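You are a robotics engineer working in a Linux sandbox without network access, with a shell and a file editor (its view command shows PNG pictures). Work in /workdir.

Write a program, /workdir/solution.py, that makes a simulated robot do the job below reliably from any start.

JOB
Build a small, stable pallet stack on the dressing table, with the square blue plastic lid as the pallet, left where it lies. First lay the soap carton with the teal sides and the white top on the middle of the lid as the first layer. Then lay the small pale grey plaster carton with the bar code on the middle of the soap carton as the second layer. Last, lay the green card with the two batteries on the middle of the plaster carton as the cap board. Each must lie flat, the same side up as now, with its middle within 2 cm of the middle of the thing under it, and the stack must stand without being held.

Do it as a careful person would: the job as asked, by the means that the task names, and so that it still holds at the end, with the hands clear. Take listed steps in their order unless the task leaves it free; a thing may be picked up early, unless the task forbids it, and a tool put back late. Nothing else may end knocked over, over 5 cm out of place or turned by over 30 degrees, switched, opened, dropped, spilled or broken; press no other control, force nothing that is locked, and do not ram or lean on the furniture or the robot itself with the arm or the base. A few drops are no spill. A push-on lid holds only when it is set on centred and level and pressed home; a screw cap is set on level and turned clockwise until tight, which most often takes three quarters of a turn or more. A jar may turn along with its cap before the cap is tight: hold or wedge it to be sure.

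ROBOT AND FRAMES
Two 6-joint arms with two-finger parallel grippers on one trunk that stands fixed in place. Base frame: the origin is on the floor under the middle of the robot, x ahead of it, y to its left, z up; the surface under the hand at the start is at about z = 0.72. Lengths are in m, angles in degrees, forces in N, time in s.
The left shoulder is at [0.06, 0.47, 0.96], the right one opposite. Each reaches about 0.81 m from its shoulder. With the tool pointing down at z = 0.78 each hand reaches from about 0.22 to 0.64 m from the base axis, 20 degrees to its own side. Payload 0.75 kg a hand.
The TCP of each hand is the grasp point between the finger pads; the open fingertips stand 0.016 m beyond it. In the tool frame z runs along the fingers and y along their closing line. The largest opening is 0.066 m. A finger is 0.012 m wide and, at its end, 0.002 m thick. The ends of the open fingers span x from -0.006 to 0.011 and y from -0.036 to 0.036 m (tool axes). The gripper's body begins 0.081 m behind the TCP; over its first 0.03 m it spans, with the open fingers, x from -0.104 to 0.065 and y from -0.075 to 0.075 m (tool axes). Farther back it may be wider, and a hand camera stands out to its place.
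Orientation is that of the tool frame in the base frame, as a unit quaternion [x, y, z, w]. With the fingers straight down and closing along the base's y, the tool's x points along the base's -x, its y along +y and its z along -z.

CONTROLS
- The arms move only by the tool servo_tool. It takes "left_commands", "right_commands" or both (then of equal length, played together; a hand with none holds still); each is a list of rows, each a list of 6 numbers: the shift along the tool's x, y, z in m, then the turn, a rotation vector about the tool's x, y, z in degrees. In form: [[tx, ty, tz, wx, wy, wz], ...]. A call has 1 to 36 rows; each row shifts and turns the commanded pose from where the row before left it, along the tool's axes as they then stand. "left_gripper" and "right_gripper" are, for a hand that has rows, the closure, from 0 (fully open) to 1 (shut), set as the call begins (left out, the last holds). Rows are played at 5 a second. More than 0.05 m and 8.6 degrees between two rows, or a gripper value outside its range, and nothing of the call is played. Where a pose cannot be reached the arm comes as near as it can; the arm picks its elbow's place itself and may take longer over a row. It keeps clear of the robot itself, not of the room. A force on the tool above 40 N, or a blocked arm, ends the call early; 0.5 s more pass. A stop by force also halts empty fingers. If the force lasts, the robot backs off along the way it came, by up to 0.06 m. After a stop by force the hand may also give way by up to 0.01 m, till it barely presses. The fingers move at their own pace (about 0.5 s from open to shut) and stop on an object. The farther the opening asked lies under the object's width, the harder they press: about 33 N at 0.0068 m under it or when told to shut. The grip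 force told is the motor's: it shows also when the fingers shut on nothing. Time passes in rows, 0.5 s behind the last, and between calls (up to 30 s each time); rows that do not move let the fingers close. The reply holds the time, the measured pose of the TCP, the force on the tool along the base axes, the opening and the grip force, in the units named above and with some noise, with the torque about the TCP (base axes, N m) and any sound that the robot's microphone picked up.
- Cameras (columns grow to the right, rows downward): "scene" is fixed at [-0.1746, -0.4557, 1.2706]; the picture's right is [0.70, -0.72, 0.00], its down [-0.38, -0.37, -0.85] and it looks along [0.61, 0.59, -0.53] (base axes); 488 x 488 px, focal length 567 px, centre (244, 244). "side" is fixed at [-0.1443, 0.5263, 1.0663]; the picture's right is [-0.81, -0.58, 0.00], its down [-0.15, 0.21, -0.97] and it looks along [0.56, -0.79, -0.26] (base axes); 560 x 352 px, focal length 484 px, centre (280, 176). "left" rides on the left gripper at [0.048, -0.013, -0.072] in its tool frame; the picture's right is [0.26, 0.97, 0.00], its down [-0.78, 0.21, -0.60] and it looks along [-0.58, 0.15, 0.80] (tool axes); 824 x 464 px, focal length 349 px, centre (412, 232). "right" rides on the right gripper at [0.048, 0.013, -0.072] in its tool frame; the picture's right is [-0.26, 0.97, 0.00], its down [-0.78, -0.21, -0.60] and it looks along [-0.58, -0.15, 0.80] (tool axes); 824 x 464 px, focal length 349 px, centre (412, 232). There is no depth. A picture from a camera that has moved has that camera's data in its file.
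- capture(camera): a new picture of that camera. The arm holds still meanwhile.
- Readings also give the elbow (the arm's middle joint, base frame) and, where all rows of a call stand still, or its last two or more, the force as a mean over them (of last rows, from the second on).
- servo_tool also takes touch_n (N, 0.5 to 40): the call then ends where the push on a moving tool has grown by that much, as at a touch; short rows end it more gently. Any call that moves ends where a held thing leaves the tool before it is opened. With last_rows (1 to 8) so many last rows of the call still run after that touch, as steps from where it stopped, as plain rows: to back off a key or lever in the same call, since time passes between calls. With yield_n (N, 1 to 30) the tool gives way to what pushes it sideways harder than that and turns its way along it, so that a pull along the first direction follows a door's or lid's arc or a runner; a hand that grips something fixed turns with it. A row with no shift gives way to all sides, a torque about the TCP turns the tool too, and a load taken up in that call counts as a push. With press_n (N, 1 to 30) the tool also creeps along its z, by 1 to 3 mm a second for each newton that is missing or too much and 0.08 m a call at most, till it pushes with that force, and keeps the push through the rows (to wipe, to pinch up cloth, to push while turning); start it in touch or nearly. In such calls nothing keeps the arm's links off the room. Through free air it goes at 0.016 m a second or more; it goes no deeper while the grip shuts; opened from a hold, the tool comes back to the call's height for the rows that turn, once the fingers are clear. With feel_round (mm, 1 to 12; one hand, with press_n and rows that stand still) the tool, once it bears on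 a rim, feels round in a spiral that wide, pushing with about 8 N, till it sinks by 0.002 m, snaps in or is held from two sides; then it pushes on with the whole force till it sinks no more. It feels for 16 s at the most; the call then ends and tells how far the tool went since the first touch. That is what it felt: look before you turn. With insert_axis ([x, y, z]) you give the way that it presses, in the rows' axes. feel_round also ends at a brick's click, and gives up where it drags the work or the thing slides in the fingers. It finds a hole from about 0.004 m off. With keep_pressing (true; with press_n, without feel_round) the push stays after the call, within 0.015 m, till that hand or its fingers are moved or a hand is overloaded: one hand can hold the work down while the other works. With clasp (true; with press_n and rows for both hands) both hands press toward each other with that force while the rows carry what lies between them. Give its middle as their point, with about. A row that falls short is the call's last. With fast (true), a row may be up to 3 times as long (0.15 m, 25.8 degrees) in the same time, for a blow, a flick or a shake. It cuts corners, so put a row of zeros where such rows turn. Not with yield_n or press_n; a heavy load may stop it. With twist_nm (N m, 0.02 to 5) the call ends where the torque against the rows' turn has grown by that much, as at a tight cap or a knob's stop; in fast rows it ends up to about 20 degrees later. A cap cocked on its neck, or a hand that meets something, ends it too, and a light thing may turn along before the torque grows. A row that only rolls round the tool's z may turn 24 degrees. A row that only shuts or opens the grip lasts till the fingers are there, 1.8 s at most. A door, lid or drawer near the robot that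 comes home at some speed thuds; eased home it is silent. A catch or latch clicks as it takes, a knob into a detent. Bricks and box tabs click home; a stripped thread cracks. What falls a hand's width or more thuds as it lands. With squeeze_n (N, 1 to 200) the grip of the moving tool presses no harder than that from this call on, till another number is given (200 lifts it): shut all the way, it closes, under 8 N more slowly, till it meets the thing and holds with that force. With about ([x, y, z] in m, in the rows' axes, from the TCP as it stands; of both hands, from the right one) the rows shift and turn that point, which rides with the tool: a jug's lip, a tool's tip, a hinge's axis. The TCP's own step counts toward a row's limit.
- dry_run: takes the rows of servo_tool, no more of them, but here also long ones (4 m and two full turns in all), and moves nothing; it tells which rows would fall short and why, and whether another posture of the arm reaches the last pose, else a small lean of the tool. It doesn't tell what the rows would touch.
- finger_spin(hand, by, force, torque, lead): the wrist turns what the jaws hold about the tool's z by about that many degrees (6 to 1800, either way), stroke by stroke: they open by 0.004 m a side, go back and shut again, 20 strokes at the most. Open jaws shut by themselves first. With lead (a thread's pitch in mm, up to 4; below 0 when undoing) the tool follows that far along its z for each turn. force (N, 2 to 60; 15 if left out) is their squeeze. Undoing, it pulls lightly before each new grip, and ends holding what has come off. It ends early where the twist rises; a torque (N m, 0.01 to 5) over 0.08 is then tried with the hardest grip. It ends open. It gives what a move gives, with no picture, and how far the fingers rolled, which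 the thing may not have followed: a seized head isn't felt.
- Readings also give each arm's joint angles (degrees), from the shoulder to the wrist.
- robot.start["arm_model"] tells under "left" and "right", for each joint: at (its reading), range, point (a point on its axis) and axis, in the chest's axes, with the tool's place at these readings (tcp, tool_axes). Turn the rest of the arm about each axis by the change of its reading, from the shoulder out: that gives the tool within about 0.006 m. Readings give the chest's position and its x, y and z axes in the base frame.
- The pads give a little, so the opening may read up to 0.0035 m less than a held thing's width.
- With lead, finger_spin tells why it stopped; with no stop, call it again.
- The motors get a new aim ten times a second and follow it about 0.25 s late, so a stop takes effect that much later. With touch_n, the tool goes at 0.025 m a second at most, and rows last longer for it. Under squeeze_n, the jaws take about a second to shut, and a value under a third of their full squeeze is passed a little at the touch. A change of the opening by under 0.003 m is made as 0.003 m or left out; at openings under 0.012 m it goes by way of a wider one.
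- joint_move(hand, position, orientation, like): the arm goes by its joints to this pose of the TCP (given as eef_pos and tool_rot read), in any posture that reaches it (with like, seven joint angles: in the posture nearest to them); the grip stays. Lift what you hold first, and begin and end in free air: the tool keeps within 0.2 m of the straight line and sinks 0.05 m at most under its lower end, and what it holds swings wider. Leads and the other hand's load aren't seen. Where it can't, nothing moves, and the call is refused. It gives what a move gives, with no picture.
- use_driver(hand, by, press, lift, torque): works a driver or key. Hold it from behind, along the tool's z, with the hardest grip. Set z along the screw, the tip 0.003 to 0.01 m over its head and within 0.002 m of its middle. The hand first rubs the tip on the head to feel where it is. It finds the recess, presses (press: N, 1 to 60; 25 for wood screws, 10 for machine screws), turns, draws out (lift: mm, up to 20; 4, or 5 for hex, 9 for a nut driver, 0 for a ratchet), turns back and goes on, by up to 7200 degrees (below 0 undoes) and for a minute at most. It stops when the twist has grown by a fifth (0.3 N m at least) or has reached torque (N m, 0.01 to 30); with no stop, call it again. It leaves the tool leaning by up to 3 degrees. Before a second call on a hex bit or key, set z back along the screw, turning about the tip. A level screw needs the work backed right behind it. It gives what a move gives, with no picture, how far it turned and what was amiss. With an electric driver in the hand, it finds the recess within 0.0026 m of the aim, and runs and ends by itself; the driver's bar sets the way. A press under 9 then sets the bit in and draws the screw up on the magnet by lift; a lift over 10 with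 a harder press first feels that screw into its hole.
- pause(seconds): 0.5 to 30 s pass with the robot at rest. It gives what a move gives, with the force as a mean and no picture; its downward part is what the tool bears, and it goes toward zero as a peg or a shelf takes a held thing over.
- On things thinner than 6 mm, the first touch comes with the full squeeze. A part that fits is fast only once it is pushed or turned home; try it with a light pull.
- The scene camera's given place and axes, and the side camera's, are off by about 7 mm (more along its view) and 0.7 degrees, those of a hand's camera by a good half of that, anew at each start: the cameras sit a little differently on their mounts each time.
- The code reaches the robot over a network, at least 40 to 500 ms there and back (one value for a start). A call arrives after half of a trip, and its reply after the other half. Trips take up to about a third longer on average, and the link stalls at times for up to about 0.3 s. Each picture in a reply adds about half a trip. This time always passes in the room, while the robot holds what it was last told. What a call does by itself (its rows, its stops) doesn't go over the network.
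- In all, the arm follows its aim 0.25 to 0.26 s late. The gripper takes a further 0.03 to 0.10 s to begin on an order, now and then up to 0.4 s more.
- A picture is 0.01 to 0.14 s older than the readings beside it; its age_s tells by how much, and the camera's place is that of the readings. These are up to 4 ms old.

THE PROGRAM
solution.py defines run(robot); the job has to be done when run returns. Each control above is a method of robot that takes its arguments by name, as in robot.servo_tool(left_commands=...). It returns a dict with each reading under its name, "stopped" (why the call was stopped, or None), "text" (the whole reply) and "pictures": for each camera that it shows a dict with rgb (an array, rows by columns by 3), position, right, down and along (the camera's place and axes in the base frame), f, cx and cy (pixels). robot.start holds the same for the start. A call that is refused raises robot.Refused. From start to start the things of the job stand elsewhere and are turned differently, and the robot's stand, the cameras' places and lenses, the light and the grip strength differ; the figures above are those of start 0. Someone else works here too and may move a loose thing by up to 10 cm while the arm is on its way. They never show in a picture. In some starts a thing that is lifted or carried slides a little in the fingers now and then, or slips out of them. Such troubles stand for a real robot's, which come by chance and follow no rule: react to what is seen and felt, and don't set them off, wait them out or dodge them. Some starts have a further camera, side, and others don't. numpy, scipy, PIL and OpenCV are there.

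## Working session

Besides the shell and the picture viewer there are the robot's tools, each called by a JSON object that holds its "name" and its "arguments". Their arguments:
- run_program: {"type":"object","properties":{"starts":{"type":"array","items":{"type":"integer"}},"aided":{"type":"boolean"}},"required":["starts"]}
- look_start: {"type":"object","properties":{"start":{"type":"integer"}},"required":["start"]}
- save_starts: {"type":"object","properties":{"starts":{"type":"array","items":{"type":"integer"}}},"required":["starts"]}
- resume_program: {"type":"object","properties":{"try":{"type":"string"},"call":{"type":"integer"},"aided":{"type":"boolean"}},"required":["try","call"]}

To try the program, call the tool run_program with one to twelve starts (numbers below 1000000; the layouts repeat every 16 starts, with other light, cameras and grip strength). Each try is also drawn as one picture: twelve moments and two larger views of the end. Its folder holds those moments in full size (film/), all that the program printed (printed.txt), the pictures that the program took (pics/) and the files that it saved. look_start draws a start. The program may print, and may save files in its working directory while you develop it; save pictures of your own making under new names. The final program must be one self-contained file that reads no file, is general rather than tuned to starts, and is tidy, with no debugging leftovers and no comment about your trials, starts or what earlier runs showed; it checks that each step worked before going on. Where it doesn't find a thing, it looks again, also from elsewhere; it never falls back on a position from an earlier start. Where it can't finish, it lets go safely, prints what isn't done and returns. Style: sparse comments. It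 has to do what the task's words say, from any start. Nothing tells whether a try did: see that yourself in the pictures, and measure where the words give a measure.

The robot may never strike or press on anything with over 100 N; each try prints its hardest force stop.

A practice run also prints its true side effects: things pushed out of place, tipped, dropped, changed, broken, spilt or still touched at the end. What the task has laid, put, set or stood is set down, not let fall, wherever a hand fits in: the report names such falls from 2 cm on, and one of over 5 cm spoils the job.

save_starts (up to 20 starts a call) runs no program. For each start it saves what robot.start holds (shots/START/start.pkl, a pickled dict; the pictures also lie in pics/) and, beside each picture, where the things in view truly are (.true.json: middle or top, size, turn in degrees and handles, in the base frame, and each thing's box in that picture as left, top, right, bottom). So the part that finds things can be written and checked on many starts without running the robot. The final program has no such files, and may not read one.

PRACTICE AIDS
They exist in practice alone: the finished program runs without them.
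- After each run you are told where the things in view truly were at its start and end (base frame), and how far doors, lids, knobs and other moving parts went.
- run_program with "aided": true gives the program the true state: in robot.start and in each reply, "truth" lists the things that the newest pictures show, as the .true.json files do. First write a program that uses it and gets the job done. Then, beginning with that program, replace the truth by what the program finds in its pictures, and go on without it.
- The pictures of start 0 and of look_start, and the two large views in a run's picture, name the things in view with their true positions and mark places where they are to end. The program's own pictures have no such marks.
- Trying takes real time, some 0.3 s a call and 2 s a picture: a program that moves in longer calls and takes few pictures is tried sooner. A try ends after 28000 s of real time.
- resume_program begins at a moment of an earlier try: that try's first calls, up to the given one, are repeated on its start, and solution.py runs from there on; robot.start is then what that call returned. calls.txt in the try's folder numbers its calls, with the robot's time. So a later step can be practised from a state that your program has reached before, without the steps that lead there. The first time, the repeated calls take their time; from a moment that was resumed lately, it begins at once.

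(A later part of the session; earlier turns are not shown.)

{"name": "run_program", "arguments": {"starts": [2004,2005,2006,2007,2008,2009,2010,2011,2012,2013,2014,2015], "aided": false}}

```text
start 2004: the program ran to its end; ended at 189 s after 92 calls; force stops 0; side effects: none; picture: runs/025_start2004/film.png
truly, at the start (base frame, m): soap box middle [0.327, 0.247, 0.737], turned -90.0 degrees; food box lid middle [0.376, -0.063, 0.724], turned -90.0 degrees; plaster box middle [0.464, 0.052, 0.729], turned -50.0 degrees; battery pack middle [0.446, -0.158, 0.728], turned 0.0 degrees; toner cap middle [0.588, -0.116, 0.844], turned -40.0 degrees; hair dryer middle [0.708, 0.393, 0.754], turned 90.0 degrees; coral lip tint cap middle [0.6, -0.037, 0.804], turned -78.0 degrees; toner bottle middle [0.588, -0.116, 0.79], turned -40.0 degrees; hair dryer switch middle [0.726, 0.34, 0.769], slid to -0.0 (shut 0.0, open 0.014); powder brush middle [0.573, 0.133, 0.732], turned -32.0 degrees; sun cream tube middle [0.612, -0.081, 0.779], turned 105.0 degrees; coral lip tint middle [0.6, -0.037, 0.758], turned -78.0 degrees; eye cream jar lid middle [0.606, -0.163, 0.762], turned -90.0 degrees; violet perfume cap middle [0.64, -0.113, 0.788], turned -40.0 degrees; serum cap middle [0.657, -0.043, 0.81], turned -160.0 degrees; hair brush middle [0.635, 0.13, 0.732], turned -86.0 degrees
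truly, at the end (base frame, m): soap box middle [0.37, -0.065, 0.746], turned 135.0 degrees; food box lid middle [0.377, -0.064, 0.724], turned -90.0 degrees; plaster box middle [0.37, -0.062, 0.773], turned -59.0 degrees; battery pack middle [0.368, -0.053, 0.79], turned -44.0 degrees; lip tint cap middle [0.333, -0.579, 0.803], turned -65.0 degrees; cotton pad box middle [0.492, -0.549, 0.775], turned -90.0 degrees; television power button middle [0.531, -0.48, 0.759], slid to -0.0 (shut 0.0, open 0.002); face wash tube middle [0.312, -0.67, 0.782], turned 140.0 degrees; plastic basket middle [0.36, -0.667, 0.774], turned -103.0 degrees; cloudy pouch middle [0.6, -0.375, 0.726]; toner cap middle [0.588, -0.116, 0.844], turned -40.0 degrees; face mask box middle [0.381, -0.679, 0.74], turned -103.0 degrees; powder compact lid middle [0.614, -0.237, 0.739], turned to -0.0 degrees (shut 0.0, open 110.0); face mist bottle cap middle [0.38, -0.749, 0.843], turned 30.0 degrees; powder compact middle [0.614, -0.237, 0.729], turned -90.0 degrees; body scrub tube middle [0.338, -0.73, 0.782], turned -171.0 degrees
truly, parts that move: hair dryer switch slides from 0 (shut) to 14 (open) mm: -0 at the start, -0 to -0 on the way, -0 at the end; powder compact lid turns from 0 (shut) to 110 (open) degrees: -0 at the start, -0 to -0 on the way, -0 at the end; television power button slides from 0 (shut) to 2 (open) mm: -0 at the start, -0 to -0 on the way, -0 at the end
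Done: the soap, the plaster and the card are stacked on the lid.

start 2005: the program ran to its end; ended at 305 s after 148 calls; force stops 0; side effects: none; picture: runs/025_start2005/film.png
truly, at the start (base frame, m): soap box middle [0.302, 0.117, 0.737], turned -90.0 degrees; food box lid middle [0.333, -0.126, 0.724], turned -145.0 degrees; plaster box middle [0.441, 0.047, 0.729], turned 95.0 degrees; battery pack middle [0.381, -0.271, 0.728], turned 0.0 degrees; toner cap middle [0.588, -0.216, 0.844], turned -40.0 degrees; powder brush middle [0.573, 0.033, 0.732], turned -32.0 degrees; coral lip tint cap middle [0.6, -0.137, 0.804], turned -78.0 degrees; toner bottle middle [0.588, -0.216, 0.79], turned -40.0 degrees; sun cream tube middle [0.612, -0.181, 0.779], turned 105.0 degrees; hair brush middle [0.635, 0.03, 0.732], turned -86.0 degrees; eye cream jar lid middle [0.606, -0.263, 0.762], turned -90.0 degrees; violet perfume cap middle [0.64, -0.213, 0.788], turned -40.0 degrees; coral lip tint middle [0.6, -0.137, 0.758], turned -78.0 degrees; serum cap middle [0.657, -0.143, 0.81], turned -160.0 degrees; baby oil cap middle [0.674, -0.267, 0.837], turned -82.0 degrees; eye cream jar middle [0.606, -0.263, 0.745], turned -90.0 degrees
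truly, at the end (base frame, m): soap box middle [0.334, -0.124, 0.746], turned 170.0 degrees; food box lid middle [0.334, -0.125, 0.724], turned -145.0 degrees; plaster box middle [0.334, -0.123, 0.773], turned -10.0 degrees; battery pack middle [0.326, -0.12, 0.79], turned -11.0 degrees; toner cap middle [0.588, -0.216, 0.844], turned -40.0 degrees; lip tint cap middle [0.333, -0.679, 0.803], turned -65.0 degrees; toner bottle middle [0.588, -0.216, 0.79], turned -40.0 degrees; television power button middle [0.531, -0.58, 0.759], slid to -0.0 (shut 0.0, open 0.002); eye cream jar lid middle [0.606, -0.263, 0.762], turned -90.0 degrees; powder compact lid middle [0.613, -0.337, 0.739], turned to -0.0 degrees (shut 0.0, open 110.0); cotton pad box middle [0.492, -0.649, 0.775], turned -90.0 degrees; eye cream jar middle [0.606, -0.263, 0.745], turned -90.0 degrees; powder compact middle [0.614, -0.337, 0.729], turned -90.0 degrees; cloudy pouch middle [0.6, -0.475, 0.726]; baby oil cap middle [0.674, -0.267, 0.837], turned -82.0 degrees; sun cream tube middle [0.612, -0.181, 0.779], turned 105.0 degrees
truly, parts that move: top chest drawer slides from 0 (shut) to 328 (open) mm: 0 at the start, 0 to 0 on the way, 0 at the end; television power button slides from 0 (shut) to 2 (open) mm: -0 at the start, -0 to -0 on the way, -0 at the end; powder compact lid turns from 0 (shut) to 110 (open) degrees: -0 at the start, -0 to -0 on the way, -0 at the end; middle chest drawer slides from 0 (shut) to 328 (open) mm: 0 at the start, 0 to 0 on the way, 0 at the end
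Setback: the plaster is not where it was.
Done: the soap, the plaster and the card are stacked on the lid.

start 2006: the program ran to its end; ended at 269 s after 144 calls; force stops 0; side effects: none; picture: runs/025_start2006/film.png
truly, at the start (base frame, m): soap box middle [0.425, 0.165, 0.737], turned -90.0 degrees; food box lid middle [0.396, -0.133, 0.724], turned -125.0 degrees; plaster box middle [0.505, 0.06, 0.729], turned 69.0 degrees; battery pack middle [0.374, -0.272, 0.728], turned 0.0 degrees; toner cap middle [0.588, -0.166, 0.844], turned -40.0 degrees; toner bottle middle [0.588, -0.166, 0.79], turned -40.0 degrees; coral lip tint cap middle [0.6, -0.087, 0.804], turned -78.0 degrees; sun cream tube middle [0.612, -0.131, 0.779], turned 105.0 degrees; eye cream jar lid middle [0.606, -0.213, 0.762], turned -90.0 degrees; violet perfume cap middle [0.64, -0.163, 0.788], turned -40.0 degrees; coral lip tint middle [0.6, -0.087, 0.758], turned -78.0 degrees; serum cap middle [0.657, -0.093, 0.81], turned -160.0 degrees; eye cream jar middle [0.606, -0.213, 0.745], turned -90.0 degrees; baby oil cap middle [0.674, -0.217, 0.837], turned -82.0 degrees; sun cream tube cap middle [0.612, -0.131, 0.733], turned 105.0 degrees; violet perfume middle [0.64, -0.163, 0.759], turned -40.0 degrees
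truly, at the end (base frame, m): soap box middle [0.399, -0.13, 0.746], turned -80.0 degrees; food box lid middle [0.397, -0.132, 0.724], turned -125.0 degrees; plaster box middle [0.401, -0.13, 0.773], turned 100.0 degrees; battery pack middle [0.401, -0.134, 0.79], turned 100.0 degrees; television power button middle [0.531, -0.53, 0.759], slid to -0.0 (shut 0.0, open 0.002); cotton pad box middle [0.492, -0.599, 0.775], turned -90.0 degrees; toner cap middle [0.588, -0.166, 0.844], turned -40.0 degrees; cloudy pouch middle [0.6, -0.425, 0.726]; powder compact lid middle [0.614, -0.287, 0.739], turned to -0.0 degrees (shut 0.0, open 110.0); toner bottle middle [0.588, -0.166, 0.79], turned -40.0 degrees; eye cream jar lid middle [0.606, -0.213, 0.762], turned -90.0 degrees; powder compact middle [0.614, -0.287, 0.729], turned -90.0 degrees; face wash tube middle [0.312, -0.72, 0.782], turned 140.0 degrees; eye cream jar middle [0.606, -0.213, 0.745], turned -90.0 degrees; emery board middle [0.632, -0.339, 0.725], turned 0.0 degrees; baby oil cap middle [0.674, -0.217, 0.837], turned -82.0 degrees
truly, parts that move: television power button slides from 0 (shut) to 2 (open) mm: -0 at the start, -0 to -0 on the way, -0 at the end; powder compact lid turns from 0 (shut) to 110 (open) degrees: -0 at the start, -0 to -0 on the way, -0 at the end; hair dryer switch slides from 0 (shut) to 14 (open) mm: -0 at the start, -0 to -0 on the way, -0 at the end
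Done: the soap, the plaster and the card are stacked on the lid.

start 2007: the program ran to its end; ended at 314 s after 149 calls; force stops 0; side effects: none; picture: runs/025_start2007/film.png
truly, at the start (base frame, m): soap box middle [0.398, 0.148, 0.737], turned -90.0 degrees; food box lid middle [0.389, -0.137, 0.724], turned -19.0 degrees; plaster box middle [0.43, 0.014, 0.729], turned -46.0 degrees; battery pack middle [0.458, -0.263, 0.728], turned 0.0 degrees; toner cap middle [0.588, -0.166, 0.844], turned -40.0 degrees; toner bottle middle [0.588, -0.166, 0.79], turned -40.0 degrees; coral lip tint cap middle [0.6, -0.087, 0.804], turned -78.0 degrees; powder brush middle [0.573, 0.083, 0.732], turned -32.0 degrees; sun cream tube middle [0.612, -0.131, 0.779], turned 105.0 degrees; eye cream jar lid middle [0.606, -0.213, 0.762], turned -90.0 degrees; coral lip tint middle [0.6, -0.087, 0.758], turned -78.0 degrees; violet perfume cap middle [0.64, -0.163, 0.788], turned -40.0 degrees; eye cream jar middle [0.606, -0.213, 0.745], turned -90.0 degrees; serum cap middle [0.657, -0.093, 0.81], turned -160.0 degrees; sun cream tube cap middle [0.612, -0.131, 0.733], turned 105.0 degrees; baby oil cap middle [0.674, -0.217, 0.837], turned -82.0 degrees
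truly, at the end (base frame, m): soap box middle [0.401, -0.141, 0.746], turned -66.0 degrees; food box lid middle [0.39, -0.135, 0.724], turned -19.0 degrees; plaster box middle [0.404, -0.139, 0.773], turned -66.0 degrees; battery pack middle [0.407, -0.145, 0.79], turned 113.0 degrees; lip tint cap middle [0.333, -0.629, 0.803], turned -65.0 degrees; lip tint middle [0.333, -0.629, 0.757], turned -65.0 degrees; television power button middle [0.531, -0.53, 0.759], slid to -0.0 (shut 0.0, open 0.002); cotton pad box middle [0.492, -0.599, 0.775], turned -90.0 degrees; toner cap middle [0.588, -0.166, 0.844], turned -40.0 degrees; cloudy pouch middle [0.6, -0.425, 0.726]; powder compact lid middle [0.614, -0.287, 0.739], turned to -0.0 degrees (shut 0.0, open 110.0); toner bottle middle [0.588, -0.166, 0.79], turned -40.0 degrees; eye cream jar lid middle [0.606, -0.213, 0.762], turned -90.0 degrees; powder compact middle [0.614, -0.287, 0.729], turned -90.0 degrees; face wash tube middle [0.312, -0.72, 0.782], turned 140.0 degrees; eye cream jar middle [0.606, -0.213, 0.745], turned -90.0 degrees
truly, parts that move: television power button slides from 0 (shut) to 2 (open) mm: -0 at the start, -0 to -0 on the way, -0 at the end; hair dryer switch slides from 0 (shut) to 14 (open) mm: -0 at the start, -0 to -0 on the way, -0 at the end; powder compact lid turns from 0 (shut) to 110 (open) degrees: -0 at the start, -0 to -0 on the way, -0 at the end
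Setback: the grasp is out of reach.
Done: the soap, the plaster and the card are stacked on the lid.

start 2008: the program ran to its end; ended at 307 s after 148 calls; force stops 0; side effects: none; picture: runs/025_start2008/film.png
truly, at the start (base frame, m): soap box middle [0.407, 0.146, 0.737], turned -90.0 degrees; food box lid middle [0.458, -0.132, 0.724], turned -121.0 degrees; plaster box middle [0.47, 0.028, 0.729], turned 121.0 degrees; battery pack middle [0.388, -0.335, 0.728], turned 0.0 degrees; toner cap middle [0.588, -0.166, 0.844], turned -40.0 degrees; toner bottle middle [0.588, -0.166, 0.79], turned -40.0 degrees; powder brush middle [0.573, 0.083, 0.732], turned -32.0 degrees; coral lip tint cap middle [0.6, -0.087, 0.804], turned -78.0 degrees; eye cream jar lid middle [0.606, -0.213, 0.762], turned -90.0 degrees; sun cream tube middle [0.612, -0.131, 0.779], turned 105.0 degrees; baby oil cap middle [0.674, -0.217, 0.837], turned -82.0 degrees; violet perfume cap middle [0.64, -0.163, 0.788], turned -40.0 degrees; eye cream jar middle [0.606, -0.213, 0.745], turned -90.0 degrees; coral lip tint middle [0.6, -0.087, 0.758], turned -78.0 degrees; serum cap middle [0.657, -0.093, 0.81], turned -160.0 degrees; powder compact lid middle [0.614, -0.287, 0.739], turned to -0.0 degrees (shut 0.0, open 110.0)
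truly, at the end (base frame, m): soap box middle [0.458, -0.129, 0.746], turned -76.0 degrees; food box lid middle [0.46, -0.13, 0.724], turned -121.0 degrees; plaster box middle [0.461, -0.132, 0.773], turned 74.0 degrees; battery pack middle [0.46, -0.135, 0.79], turned 74.0 degrees; lip tint middle [0.333, -0.629, 0.757], turned -65.0 degrees; television power button middle [0.531, -0.53, 0.759], slid to -0.0 (shut 0.0, open 0.002); cotton pad box middle [0.492, -0.599, 0.775], turned -90.0 degrees; toner cap middle [0.588, -0.166, 0.844], turned -40.0 degrees; cloudy pouch middle [0.6, -0.425, 0.726]; powder compact lid middle [0.614, -0.287, 0.739], turned to -0.0 degrees (shut 0.0, open 110.0); eye cream jar lid middle [0.606, -0.213, 0.762], turned -90.0 degrees; toner bottle middle [0.588, -0.166, 0.79], turned -40.0 degrees; powder compact middle [0.614, -0.287, 0.729], turned -90.0 degrees; face wash tube middle [0.312, -0.72, 0.782], turned 140.0 degrees; emery board middle [0.632, -0.339, 0.725], turned 0.0 degrees; eye cream jar middle [0.606, -0.213, 0.745], turned -90.0 degrees
truly, parts that move: powder compact lid turns from 0 (shut) to 110 (open) degrees: -0 at the start, -0 to -0 on the way, -0 at the end; hair dryer switch slides from 0 (shut) to 14 (open) mm: -0 at the start, -0 to -0 on the way, -0 at the end; television power button slides from 0 (shut) to 2 (open) mm: -0 at the start, -0 to -0 on the way, -0 at the end
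Setback: the plaster is not where it was.
Done: the soap, the plaster and the card are stacked on the lid.

start 2009: the program ran to its end; ended at 271 s after 142 calls; force stops 0; side effects: none; picture: runs/025_start2009/film.png
truly, at the start (base frame, m): soap box middle [0.385, 0.179, 0.737], turned -90.0 degrees; food box lid middle [0.414, -0.099, 0.724], turned 30.0 degrees; plaster box middle [0.488, 0.068, 0.729], turned 140.0 degrees; battery pack middle [0.408, -0.252, 0.728], turned 0.0 degrees; toner cap middle [0.638, -0.116, 0.844], turned -40.0 degrees; toner bottle middle [0.638, -0.116, 0.79], turned -40.0 degrees; eye cream jar lid middle [0.656, -0.163, 0.762], turned -90.0 degrees; coral lip tint cap middle [0.65, -0.037, 0.804], turned -78.0 degrees; eye cream jar middle [0.656, -0.163, 0.745], turned -90.0 degrees; sun cream tube middle [0.662, -0.081, 0.779], turned 105.0 degrees; powder compact lid middle [0.664, -0.237, 0.739], turned to -0.0 degrees (shut 0.0, open 110.0); violet perfume cap middle [0.69, -0.113, 0.788], turned -40.0 degrees; powder compact middle [0.664, -0.237, 0.729], turned -90.0 degrees; coral lip tint middle [0.65, -0.037, 0.758], turned -78.0 degrees; baby oil cap middle [0.724, -0.167, 0.837], turned -82.0 degrees; sun cream tube cap middle [0.662, -0.081, 0.733], turned 105.0 degrees
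truly, at the end (base frame, m): soap box middle [0.415, -0.098, 0.746], turned 164.0 degrees; food box lid middle [0.415, -0.098, 0.724], turned 30.0 degrees; plaster box middle [0.416, -0.096, 0.773], turned -16.0 degrees; battery pack middle [0.41, -0.093, 0.79], turned -16.0 degrees; lip tint cap middle [0.383, -0.579, 0.803], turned -65.0 degrees; lip tint middle [0.383, -0.579, 0.757], turned -65.0 degrees; hair oil bottle middle [0.36, -0.629, 0.758], turned -50.0 degrees; cotton pad box middle [0.543, -0.549, 0.775], turned -90.0 degrees; face wash tube middle [0.362, -0.67, 0.782], turned 140.0 degrees; television power button middle [0.581, -0.48, 0.759], slid to -0.0 (shut 0.0, open 0.002); plastic basket middle [0.41, -0.667, 0.774], turned -103.0 degrees; day cream tube middle [0.356, -0.703, 0.78], turned 161.0 degrees; face mask box middle [0.431, -0.679, 0.74], turned -103.0 degrees; body scrub tube middle [0.388, -0.73, 0.782], turned -171.0 degrees; face mist bottle cap middle [0.43, -0.749, 0.843], turned 30.0 degrees; cloudy pouch middle [0.65, -0.375, 0.726]
truly, parts that move: powder compact lid turns from 0 (shut) to 110 (open) degrees: -0 at the start, -0 to -0 on the way, -0 at the end; top chest drawer slides from 0 (shut) to 328 (open) mm: 0 at the start, 0 to 0 on the way, 0 at the end; television power button slides from 0 (shut) to 2 (open) mm: -0 at the start, -0 to -0 on the way, -0 at the end
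Done: the soap, the plaster and the card are stacked on the lid.

start 2010: the program ran to its end; ended at 200 s after 98 calls; force stops 0; side effects: none; picture: runs/025_start2010/film.png
truly, at the start (base frame, m): soap box middle [0.393, 0.167, 0.737], turned -90.0 degrees; food box lid middle [0.378, -0.05, 0.724], turned 115.0 degrees; plaster box middle [0.547, 0.131, 0.729], turned -20.0 degrees; battery pack middle [0.494, -0.205, 0.728], turned 0.0 degrees; toner cap middle [0.638, -0.166, 0.844], turned -40.0 degrees; coral lip tint cap middle [0.65, -0.087, 0.804], turned -78.0 degrees; toner bottle middle [0.638, -0.166, 0.79], turned -40.0 degrees; sun cream tube middle [0.662, -0.131, 0.779], turned 105.0 degrees; coral lip tint middle [0.65, -0.087, 0.758], turned -78.0 degrees; eye cream jar lid middle [0.656, -0.213, 0.762], turned -90.0 degrees; violet perfume cap middle [0.69, -0.163, 0.788], turned -40.0 degrees; serum cap middle [0.707, -0.093, 0.81], turned -160.0 degrees; sun cream tube cap middle [0.662, -0.131, 0.733], turned 105.0 degrees; eye cream jar middle [0.656, -0.213, 0.745], turned -90.0 degrees; baby oil cap middle [0.724, -0.217, 0.837], turned -82.0 degrees; violet perfume middle [0.69, -0.163, 0.759], turned -40.0 degrees
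truly, at the end (base frame, m): soap box middle [0.377, -0.051, 0.746], turned -35.0 degrees; food box lid middle [0.378, -0.05, 0.724], turned 115.0 degrees; plaster box middle [0.379, -0.049, 0.773], turned -35.0 degrees; battery pack middle [0.374, -0.044, 0.79], turned -36.0 degrees; lip tint middle [0.383, -0.629, 0.757], turned -65.0 degrees; cotton pad box middle [0.542, -0.599, 0.775], turned -90.0 degrees; toner cap middle [0.638, -0.166, 0.844], turned -40.0 degrees; plastic basket middle [0.41, -0.717, 0.774], turned -103.0 degrees; cloudy pouch middle [0.65, -0.425, 0.726]; toner bottle middle [0.638, -0.166, 0.79], turned -40.0 degrees; eye cream jar lid middle [0.656, -0.213, 0.762], turned -90.0 degrees; powder compact lid middle [0.664, -0.287, 0.739], turned to -0.0 degrees (shut 0.0, open 110.0)
truly, parts that move: powder compact lid turns from 0 (shut) to 110 (open) degrees: -0 at the start, -0 to -0 on the way, -0 at the end; hair dryer switch slides from 0 (shut) to 14 (open) mm: -0 at the start, -0 to -0 on the way, -0 at the end; top chest drawer slides from 0 (shut) to 328 (open) mm: 0 at the start, 0 to 0 on the way, 0 at the end; middle chest drawer slides from 0 (shut) to 328 (open) mm: 0 at the start, 0 to 0 on the way, 0 at the end; television power button slides from 0 (shut) to 2 (open) mm: -0 at the start, -0 to -0 on the way, -0 at the end
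Setback: the plaster is not where it was.
Done: the soap, the plaster and the card are stacked on the lid.

start 2011: the program ran to its end; ended at 232 s after 94 calls; force stops 0; side effects: none; picture: runs/025_start2011/film.png
truly, at the start (base frame, m): soap box middle [0.392, 0.078, 0.737], turned -90.0 degrees; food box lid middle [0.367, -0.076, 0.724], turned 110.0 degrees; plaster box middle [0.472, 0.07, 0.729], turned -171.0 degrees; battery pack middle [0.423, -0.347, 0.728], turned 0.0 degrees; toner cap middle [0.588, -0.166, 0.844], turned -40.0 degrees; toner bottle middle [0.588, -0.166, 0.79], turned -40.0 degrees; eye cream jar lid middle [0.606, -0.213, 0.762], turned -90.0 degrees; baby oil cap middle [0.674, -0.217, 0.837], turned -82.0 degrees; eye cream jar middle [0.606, -0.213, 0.745], turned -90.0 degrees; powder compact lid middle [0.614, -0.287, 0.739], turned to -0.0 degrees (shut 0.0, open 110.0); sun cream tube middle [0.612, -0.131, 0.779], turned 105.0 degrees; violet perfume cap middle [0.64, -0.163, 0.788], turned -40.0 degrees; coral lip tint cap middle [0.6, -0.087, 0.804], turned -78.0 degrees; powder compact middle [0.614, -0.287, 0.729], turned -90.0 degrees; violet perfume middle [0.64, -0.163, 0.759], turned -40.0 degrees; baby oil bottle middle [0.674, -0.217, 0.785], turned -82.0 degrees
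truly, at the end (base frame, m): soap box middle [0.367, -0.077, 0.746], turned 154.0 degrees; food box lid middle [0.369, -0.074, 0.724], turned 110.0 degrees; plaster box middle [0.366, -0.074, 0.773], turned 124.0 degrees; battery pack middle [0.373, -0.083, 0.79], turned 122.0 degrees; lip tint middle [0.333, -0.629, 0.757], turned -65.0 degrees; television power button middle [0.531, -0.53, 0.759], slid to -0.0 (shut 0.0, open 0.002); cotton pad box middle [0.492, -0.599, 0.775], turned -90.0 degrees; toner cap middle [0.588, -0.166, 0.844], turned -40.0 degrees; hair oil bottle middle [0.31, -0.679, 0.758], turned -50.0 degrees; cloudy pouch middle [0.6, -0.425, 0.726]; toner bottle middle [0.588, -0.166, 0.79], turned -40.0 degrees; eye cream jar lid middle [0.606, -0.213, 0.762], turned -90.0 degrees; powder compact lid middle [0.614, -0.287, 0.739], turned to -0.0 degrees (shut 0.0, open 110.0); powder compact middle [0.614, -0.287, 0.729], turned -90.0 degrees; face wash tube middle [0.312, -0.72, 0.782], turned 140.0 degrees; eye cream jar middle [0.606, -0.213, 0.745], turned -90.0 degrees
truly, parts that move: powder compact lid turns from 0 (shut) to 110 (open) degrees: -0 at the start, -0 to -0 on the way, -0 at the end; top chest drawer slides from 0 (shut) to 328 (open) mm: 0 at the start, 0 to 0 on the way, 0 at the end; hair dryer switch slides from 0 (shut) to 14 (open) mm: -0 at the start, -0 to -0 on the way, -0 at the end; television power button slides from 0 (shut) to 2 (open) mm: -0 at the start, -0 to -0 on the way, -0 at the end
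Done: the soap, the plaster and the card are stacked on the lid.

start 2012: the program ran to its end; ended at 183 s after 100 calls; force stops 0; side effects: none; picture: runs/025_start2012/film.png
truly, at the start (base frame, m): soap box middle [0.39, 0.165, 0.737], turned -90.0 degrees; food box lid middle [0.351, 0.005, 0.724], turned -54.0 degrees; plaster box middle [0.479, 0.165, 0.729], turned -108.0 degrees; battery pack middle [0.438, -0.208, 0.728], turned 0.0 degrees; toner cap middle [0.588, -0.116, 0.844], turned -40.0 degrees; coral lip tint cap middle [0.6, -0.037, 0.804], turned -78.0 degrees; toner bottle middle [0.588, -0.116, 0.79], turned -40.0 degrees; sun cream tube middle [0.612, -0.081, 0.779], turned 105.0 degrees; coral lip tint middle [0.6, -0.037, 0.758], turned -78.0 degrees; eye cream jar lid middle [0.606, -0.163, 0.762], turned -90.0 degrees; violet perfume cap middle [0.64, -0.113, 0.788], turned -40.0 degrees; serum cap middle [0.657, -0.043, 0.81], turned -160.0 degrees; powder brush middle [0.573, 0.133, 0.732], turned -32.0 degrees; eye cream jar middle [0.606, -0.163, 0.745], turned -90.0 degrees; sun cream tube cap middle [0.612, -0.081, 0.733], turned 105.0 degrees; baby oil cap middle [0.674, -0.167, 0.837], turned -82.0 degrees
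truly, at the end (base frame, m): soap box middle [0.354, 0.004, 0.746], turned -98.0 degrees; food box lid middle [0.353, 0.003, 0.724], turned -54.0 degrees; plaster box middle [0.354, 0.0, 0.773], turned -99.0 degrees; battery pack middle [0.354, -0.006, 0.79], turned 81.0 degrees; lip tint cap middle [0.333, -0.579, 0.803], turned -65.0 degrees; cotton pad box middle [0.492, -0.549, 0.775], turned -90.0 degrees; plastic basket middle [0.36, -0.667, 0.774], turned -103.0 degrees; cloudy pouch middle [0.6, -0.375, 0.726]; face mask box middle [0.381, -0.679, 0.74], turned -103.0 degrees; toner cap middle [0.588, -0.116, 0.844], turned -40.0 degrees; powder compact lid middle [0.614, -0.237, 0.739], turned to -0.0 degrees (shut 0.0, open 110.0); powder compact middle [0.614, -0.237, 0.729], turned -90.0 degrees; emery board middle [0.632, -0.289, 0.725], turned 0.0 degrees; eye cream jar lid middle [0.606, -0.163, 0.762], turned -90.0 degrees; toner bottle middle [0.588, -0.116, 0.79], turned -40.0 degrees; hair dryer middle [0.708, 0.393, 0.754], turned 90.0 degrees
truly, parts that move: powder compact lid turns from 0 (shut) to 110 (open) degrees: -0 at the start, -0 to -0 on the way, -0 at the end; top chest drawer slides from 0 (shut) to 328 (open) mm: 0 at the start, 0 to 0 on the way, 0 at the end; hair mist bottle button slides from 0 (shut) to 5 (open) mm: -0 at the start, -0 to -0 on the way, -0 at the end
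Setback: the soap has moved.
Done: the soap, the plaster and the card are stacked on the lid.

start 2013: the program ran to its end; ended at 246 s after 119 calls; force stops 0; side effects: none; picture: runs/025_start2013/film.png
truly, at the start (base frame, m): soap box middle [0.321, 0.136, 0.737], turned -90.0 degrees; food box lid middle [0.369, -0.177, 0.724], turned 146.0 degrees; plaster box middle [0.444, -0.047, 0.729], turned -107.0 degrees; battery pack middle [0.33, -0.405, 0.728], turned 0.0 degrees; toner cap middle [0.538, -0.216, 0.844], turned -40.0 degrees; baby oil cap middle [0.624, -0.267, 0.837], turned -82.0 degrees; toner bottle middle [0.538, -0.216, 0.79], turned -40.0 degrees; eye cream jar lid middle [0.556, -0.263, 0.762], turned -90.0 degrees; powder compact lid middle [0.563, -0.337, 0.739], turned to -0.0 degrees (shut 0.0, open 110.0); violet perfume cap middle [0.59, -0.213, 0.788], turned -40.0 degrees; eye cream jar middle [0.556, -0.263, 0.745], turned -90.0 degrees; powder compact middle [0.564, -0.337, 0.729], turned -90.0 degrees; baby oil bottle middle [0.624, -0.267, 0.785], turned -82.0 degrees; sun cream tube middle [0.562, -0.181, 0.779], turned 105.0 degrees; coral lip tint cap middle [0.55, -0.137, 0.804], turned -78.0 degrees; emery board middle [0.582, -0.389, 0.725], turned 0.0 degrees
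truly, at the end (base frame, m): soap box middle [0.371, -0.173, 0.746], turned -169.0 degrees; food box lid middle [0.369, -0.177, 0.724], turned 146.0 degrees; plaster box middle [0.374, -0.172, 0.773], turned -170.0 degrees; battery pack middle [0.365, -0.174, 0.79], turned 9.0 degrees; toner cap middle [0.538, -0.216, 0.844], turned -40.0 degrees; toner bottle middle [0.538, -0.216, 0.79], turned -40.0 degrees; eye cream jar lid middle [0.556, -0.263, 0.762], turned -90.0 degrees; powder compact lid middle [0.563, -0.337, 0.739], turned to -0.0 degrees (shut 0.0, open 110.0); eye cream jar middle [0.556, -0.263, 0.745], turned -90.0 degrees; powder compact middle [0.564, -0.337, 0.729], turned -90.0 degrees; television power button middle [0.481, -0.58, 0.759], slid to -0.0 (shut 0.0, open 0.002); baby oil cap middle [0.624, -0.267, 0.837], turned -82.0 degrees; lip tint cap middle [0.283, -0.679, 0.803], turned -65.0 degrees; sun cream tube middle [0.562, -0.181, 0.779], turned 105.0 degrees; violet perfume cap middle [0.59, -0.213, 0.788], turned -40.0 degrees; coral lip tint cap middle [0.55, -0.137, 0.804], turned -78.0 degrees
truly, parts that move: powder compact lid turns from 0 (shut) to 110 (open) degrees: -0 at the start, -0 to -0 on the way, -0 at the end; television power button slides from 0 (shut) to 2 (open) mm: -0 at the start, -0 to -0 on the way, -0 at the end
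Setback: the soap is not where it was.
Done: the soap, the plaster and the card are stacked on the lid.

start 2014: the program ran to its end; ended at 220 s after 118 calls; force stops 0; side effects: none; picture: runs/025_start2014/film.png
truly, at the start (base frame, m): soap box middle [0.427, 0.21, 0.737], turned -90.0 degrees; food box lid middle [0.41, -0.027, 0.724], turned -75.0 degrees; plaster box middle [0.438, 0.094, 0.729], turned -107.0 degrees; battery pack middle [0.375, -0.377, 0.728], turned 0.0 degrees; toner cap middle [0.588, -0.166, 0.844], turned -40.0 degrees; coral lip tint cap middle [0.6, -0.087, 0.804], turned -78.0 degrees; toner bottle middle [0.588, -0.166, 0.79], turned -40.0 degrees; sun cream tube middle [0.612, -0.131, 0.779], turned 105.0 degrees; coral lip tint middle [0.6, -0.087, 0.758], turned -78.0 degrees; serum cap middle [0.657, -0.093, 0.81], turned -160.0 degrees; violet perfume cap middle [0.64, -0.163, 0.788], turned -40.0 degrees; eye cream jar lid middle [0.606, -0.213, 0.762], turned -90.0 degrees; sun cream tube cap middle [0.612, -0.131, 0.733], turned 105.0 degrees; powder brush middle [0.573, 0.083, 0.732], turned -32.0 degrees; eye cream jar middle [0.606, -0.213, 0.745], turned -90.0 degrees; baby oil cap middle [0.674, -0.217, 0.837], turned -82.0 degrees
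truly, at the end (base frame, m): soap box middle [0.411, -0.03, 0.746], turned 150.0 degrees; food box lid middle [0.41, -0.028, 0.724], turned -75.0 degrees; plaster box middle [0.41, -0.026, 0.773], turned -45.0 degrees; battery pack middle [0.406, -0.019, 0.79], turned -92.0 degrees; lip tint cap middle [0.333, -0.629, 0.803], turned -65.0 degrees; television power button middle [0.531, -0.53, 0.759], slid to -0.0 (shut 0.0, open 0.002); cotton pad box middle [0.493, -0.599, 0.775], turned -90.0 degrees; toner cap middle [0.588, -0.166, 0.844], turned -40.0 degrees; cloudy pouch middle [0.6, -0.425, 0.726]; powder compact lid middle [0.614, -0.287, 0.739], turned to -0.0 degrees (shut 0.0, open 110.0); toner bottle middle [0.588, -0.166, 0.79], turned -40.0 degrees; eye cream jar lid middle [0.606, -0.213, 0.762], turned -90.0 degrees; powder compact middle [0.614, -0.287, 0.729], turned -90.0 degrees; face wash tube middle [0.312, -0.72, 0.782], turned 140.0 degrees; eye cream jar middle [0.606, -0.213, 0.745], turned -90.0 degrees; emery board middle [0.632, -0.339, 0.725], turned 0.0 degrees
truly, parts that move: hair dryer switch slides from 0 (shut) to 14 (open) mm: -0 at the start, -0 to -0 on the way, -0 at the end; powder compact lid turns from 0 (shut) to 110 (open) degrees: -0 at the start, -0 to -0 on the way, -0 at the end; television power button slides from 0 (shut) to 2 (open) mm: -0 at the start, -0 to -0 on the way, -0 at the end; top chest drawer slides from 0 (shut) to 328 (open) mm: 0 at the start, 0 to 0 on the way, 0 at the end; middle chest drawer slides from 0 (shut) to 328 (open) mm: 0 at the start, 0 to 0 on the way, 0 at the end
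Done: the soap, the plaster and the card are stacked on the lid.

start 2015: the program ran to its end; ended at 178 s after 91 calls; force stops 0; side effects: none; picture: runs/025_start2015/film.png
truly, at the start (base frame, m): soap box middle [0.322, 0.045, 0.737], turned -90.0 degrees; food box lid middle [0.343, -0.088, 0.724], turned 113.0 degrees; plaster box middle [0.44, 0.108, 0.729], turned -70.0 degrees; battery pack middle [0.383, -0.39, 0.728], turned 0.0 degrees; toner cap middle [0.588, -0.166, 0.844], turned -40.0 degrees; toner bottle middle [0.588, -0.166, 0.79], turned -40.0 degrees; coral lip tint cap middle [0.6, -0.087, 0.804], turned -78.0 degrees; eye cream jar lid middle [0.606, -0.213, 0.762], turned -90.0 degrees; sun cream tube middle [0.612, -0.131, 0.779], turned 105.0 degrees; eye cream jar middle [0.606, -0.213, 0.745], turned -90.0 degrees; violet perfume cap middle [0.64, -0.163, 0.788], turned -40.0 degrees; baby oil cap middle [0.674, -0.217, 0.837], turned -82.0 degrees; coral lip tint middle [0.6, -0.087, 0.758], turned -78.0 degrees; powder compact lid middle [0.614, -0.287, 0.739], turned to -0.0 degrees (shut 0.0, open 110.0); sun cream tube cap middle [0.612, -0.131, 0.733], turned 105.0 degrees; powder compact middle [0.614, -0.287, 0.729], turned -90.0 degrees
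truly, at the end (base frame, m): soap box middle [0.345, -0.083, 0.746], turned -114.0 degrees; food box lid middle [0.344, -0.087, 0.724], turned 113.0 degrees; plaster box middle [0.347, -0.078, 0.773], turned -84.0 degrees; battery pack middle [0.345, -0.084, 0.79], turned 96.0 degrees; lip tint middle [0.333, -0.629, 0.757], turned -65.0 degrees; television power button middle [0.531, -0.53, 0.759], slid to -0.0 (shut 0.0, open 0.002); cotton pad box middle [0.492, -0.599, 0.775], turned -90.0 degrees; toner cap middle [0.588, -0.166, 0.844], turned -40.0 degrees; hair oil bottle middle [0.31, -0.679, 0.758], turned -50.0 degrees; cloudy pouch middle [0.6, -0.425, 0.726]; toner bottle middle [0.588, -0.166, 0.79], turned -40.0 degrees; eye cream jar lid middle [0.606, -0.213, 0.762], turned -90.0 degrees; powder compact lid middle [0.614, -0.287, 0.739], turned to -0.0 degrees (shut 0.0, open 110.0); powder compact middle [0.614, -0.287, 0.729], turned -90.0 degrees; face wash tube middle [0.312, -0.72, 0.782], turned 140.0 degrees; eye cream jar middle [0.606, -0.213, 0.745], turned -90.0 degrees
truly, parts that move: powder compact lid turns from 0 (shut) to 110 (open) degrees: -0 at the start, -0 to -0 on the way, -0 at the end; top chest drawer slides from 0 (shut) to 328 (open) mm: 0 at the start, 0 to 0 on the way, 0 at the end; hair dryer switch slides from 0 (shut) to 14 (open) mm: -0 at the start, -0 to -0 on the way, -0 at the end; television power button slides from 0 (shut) to 2 (open) mm: -0 at the start, -0 to -0 on the way, -0 at the end
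Done: the soap, the plaster and the card are stacked on the lid.
```

```bash
cd /workdir && wc -l solution.py && cmp solution.py dev/final.py && echo same && python3 -m py_compile solution.py && echo compiles && grep -nE "open\(|pickle|truth|\.load\(|imread|imwrite|\.save\(" solution.py; echo ---; grep -n "#" solution.py | head -60; echo ---; ls runs | tail -30; ls runs/025_start2007
```

```text
1342 solution.py
same
compiles
---
19:# Geometry
91:# Models of the things
93:# Colour change across an edge, outward, in (brightness, green - red, blue - green).
212:# Fitting the models to pictures
510:# Arms
512:# How far each joint's command has to lead it, going down and going up, in degrees.
515:# The robot's own frame fills the space behind and below this (x, z).
573:        # In a stretched arm, the joints' friction reads as a force near the limit.
641:# What is where
892:# Planning
1057:# The job
---
021_start1017
021_start1018
021_start1019
022_start1012
022_start1014
023_start1012
024_start160
024_start161
024_start162
024_start163
024_start164
024_start165
024_start166
024_start167
024_start168
024_start173
024_start174
024_start175
025_start2004
025_start2005
025_start2006
025_start2007
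025_start2008
025_start2009
025_start2010
025_start2011
025_start2012
025_start2013
025_start2014
025_start2015
calls.txt
film
film.png
pics
printed.txt
solution.py
```

```bash
cd /workdir && for d in runs/025_start*; do echo "== $d"; tail -n 25 $d/printed.txt; done
```

```text
== runs/025_start2004
Done: the soap, the plaster and the card are stacked on the lid.
== runs/025_start2005
Setback: the plaster is not where it was.
Done: the soap, the plaster and the card are stacked on the lid.
== runs/025_start2006
Done: the soap, the plaster and the card are stacked on the lid.
== runs/025_start2007
Setback: the grasp is out of reach.
Done: the soap, the plaster and the card are stacked on the lid.
== runs/025_start2008
Setback: the plaster is not where it was.
Done: the soap, the plaster and the card are stacked on the lid.
== runs/025_start2009
Done: the soap, the plaster and the card are stacked on the lid.
== runs/025_start2010
Setback: the plaster is not where it was.
Done: the soap, the plaster and the card are stacked on the lid.
== runs/025_start2011
Done: the soap, the plaster and the card are stacked on the lid.
== runs/025_start2012
Setback: the soap has moved.
Done: the soap, the plaster and the card are stacked on the lid.
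== runs/025_start2013
Setback: the soap is not where it was.
Done: the soap, the plaster and the card are stacked on the lid.
== runs/025_start2014
Done: the soap, the plaster and the card are stacked on the lid.
== runs/025_start2015
Done: the soap, the plaster and the card are stacked on the lid.
```

View /workdir/runs/025_start2007/film.png

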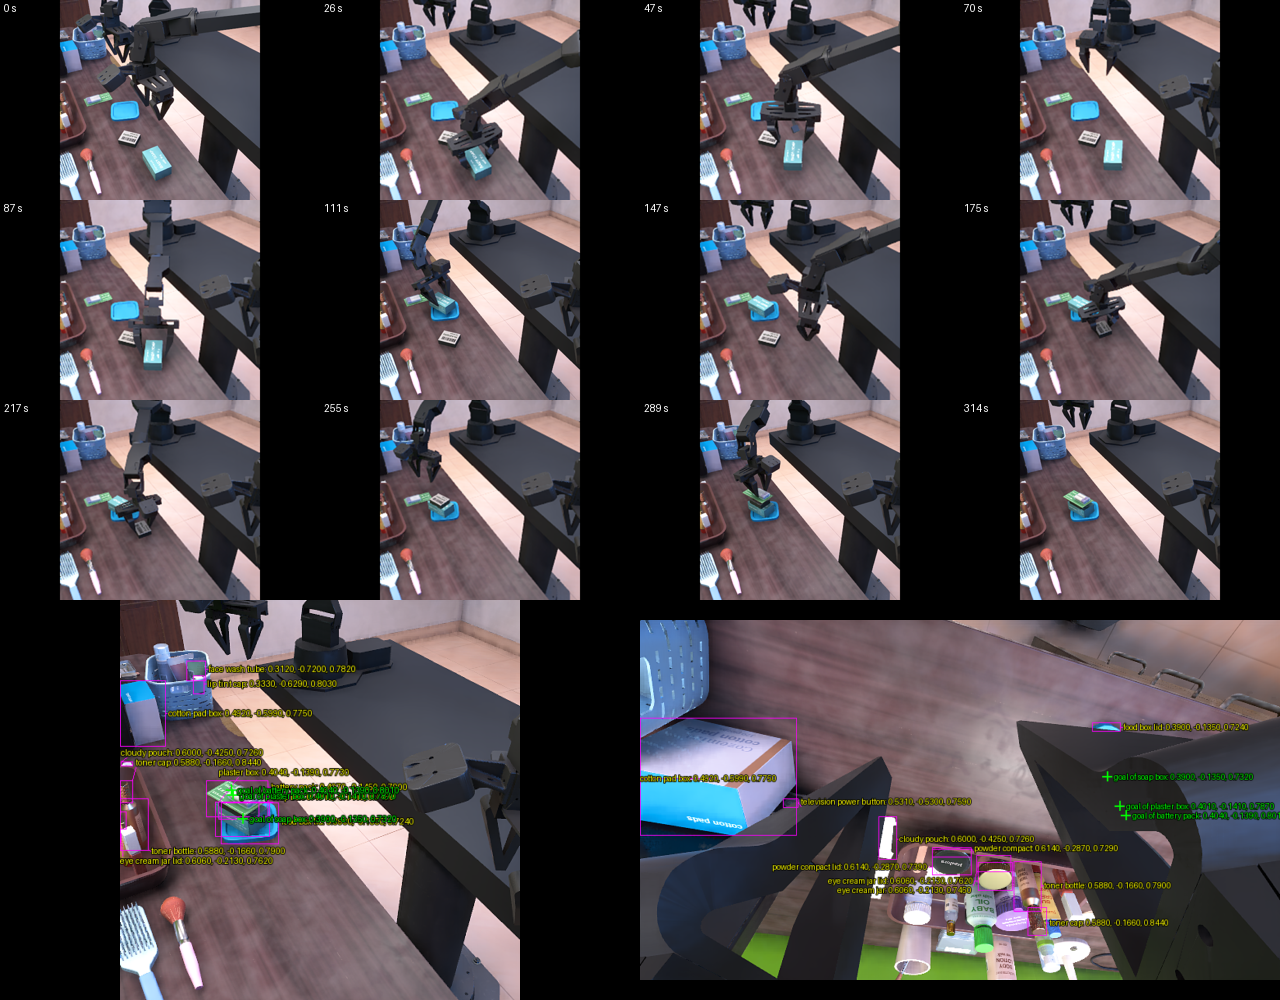

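```bash
cd /workdir && cmp solution.py runs/025_start2007/solution.py && echo "same as the version tried"
```

```text
same as the version tried
```

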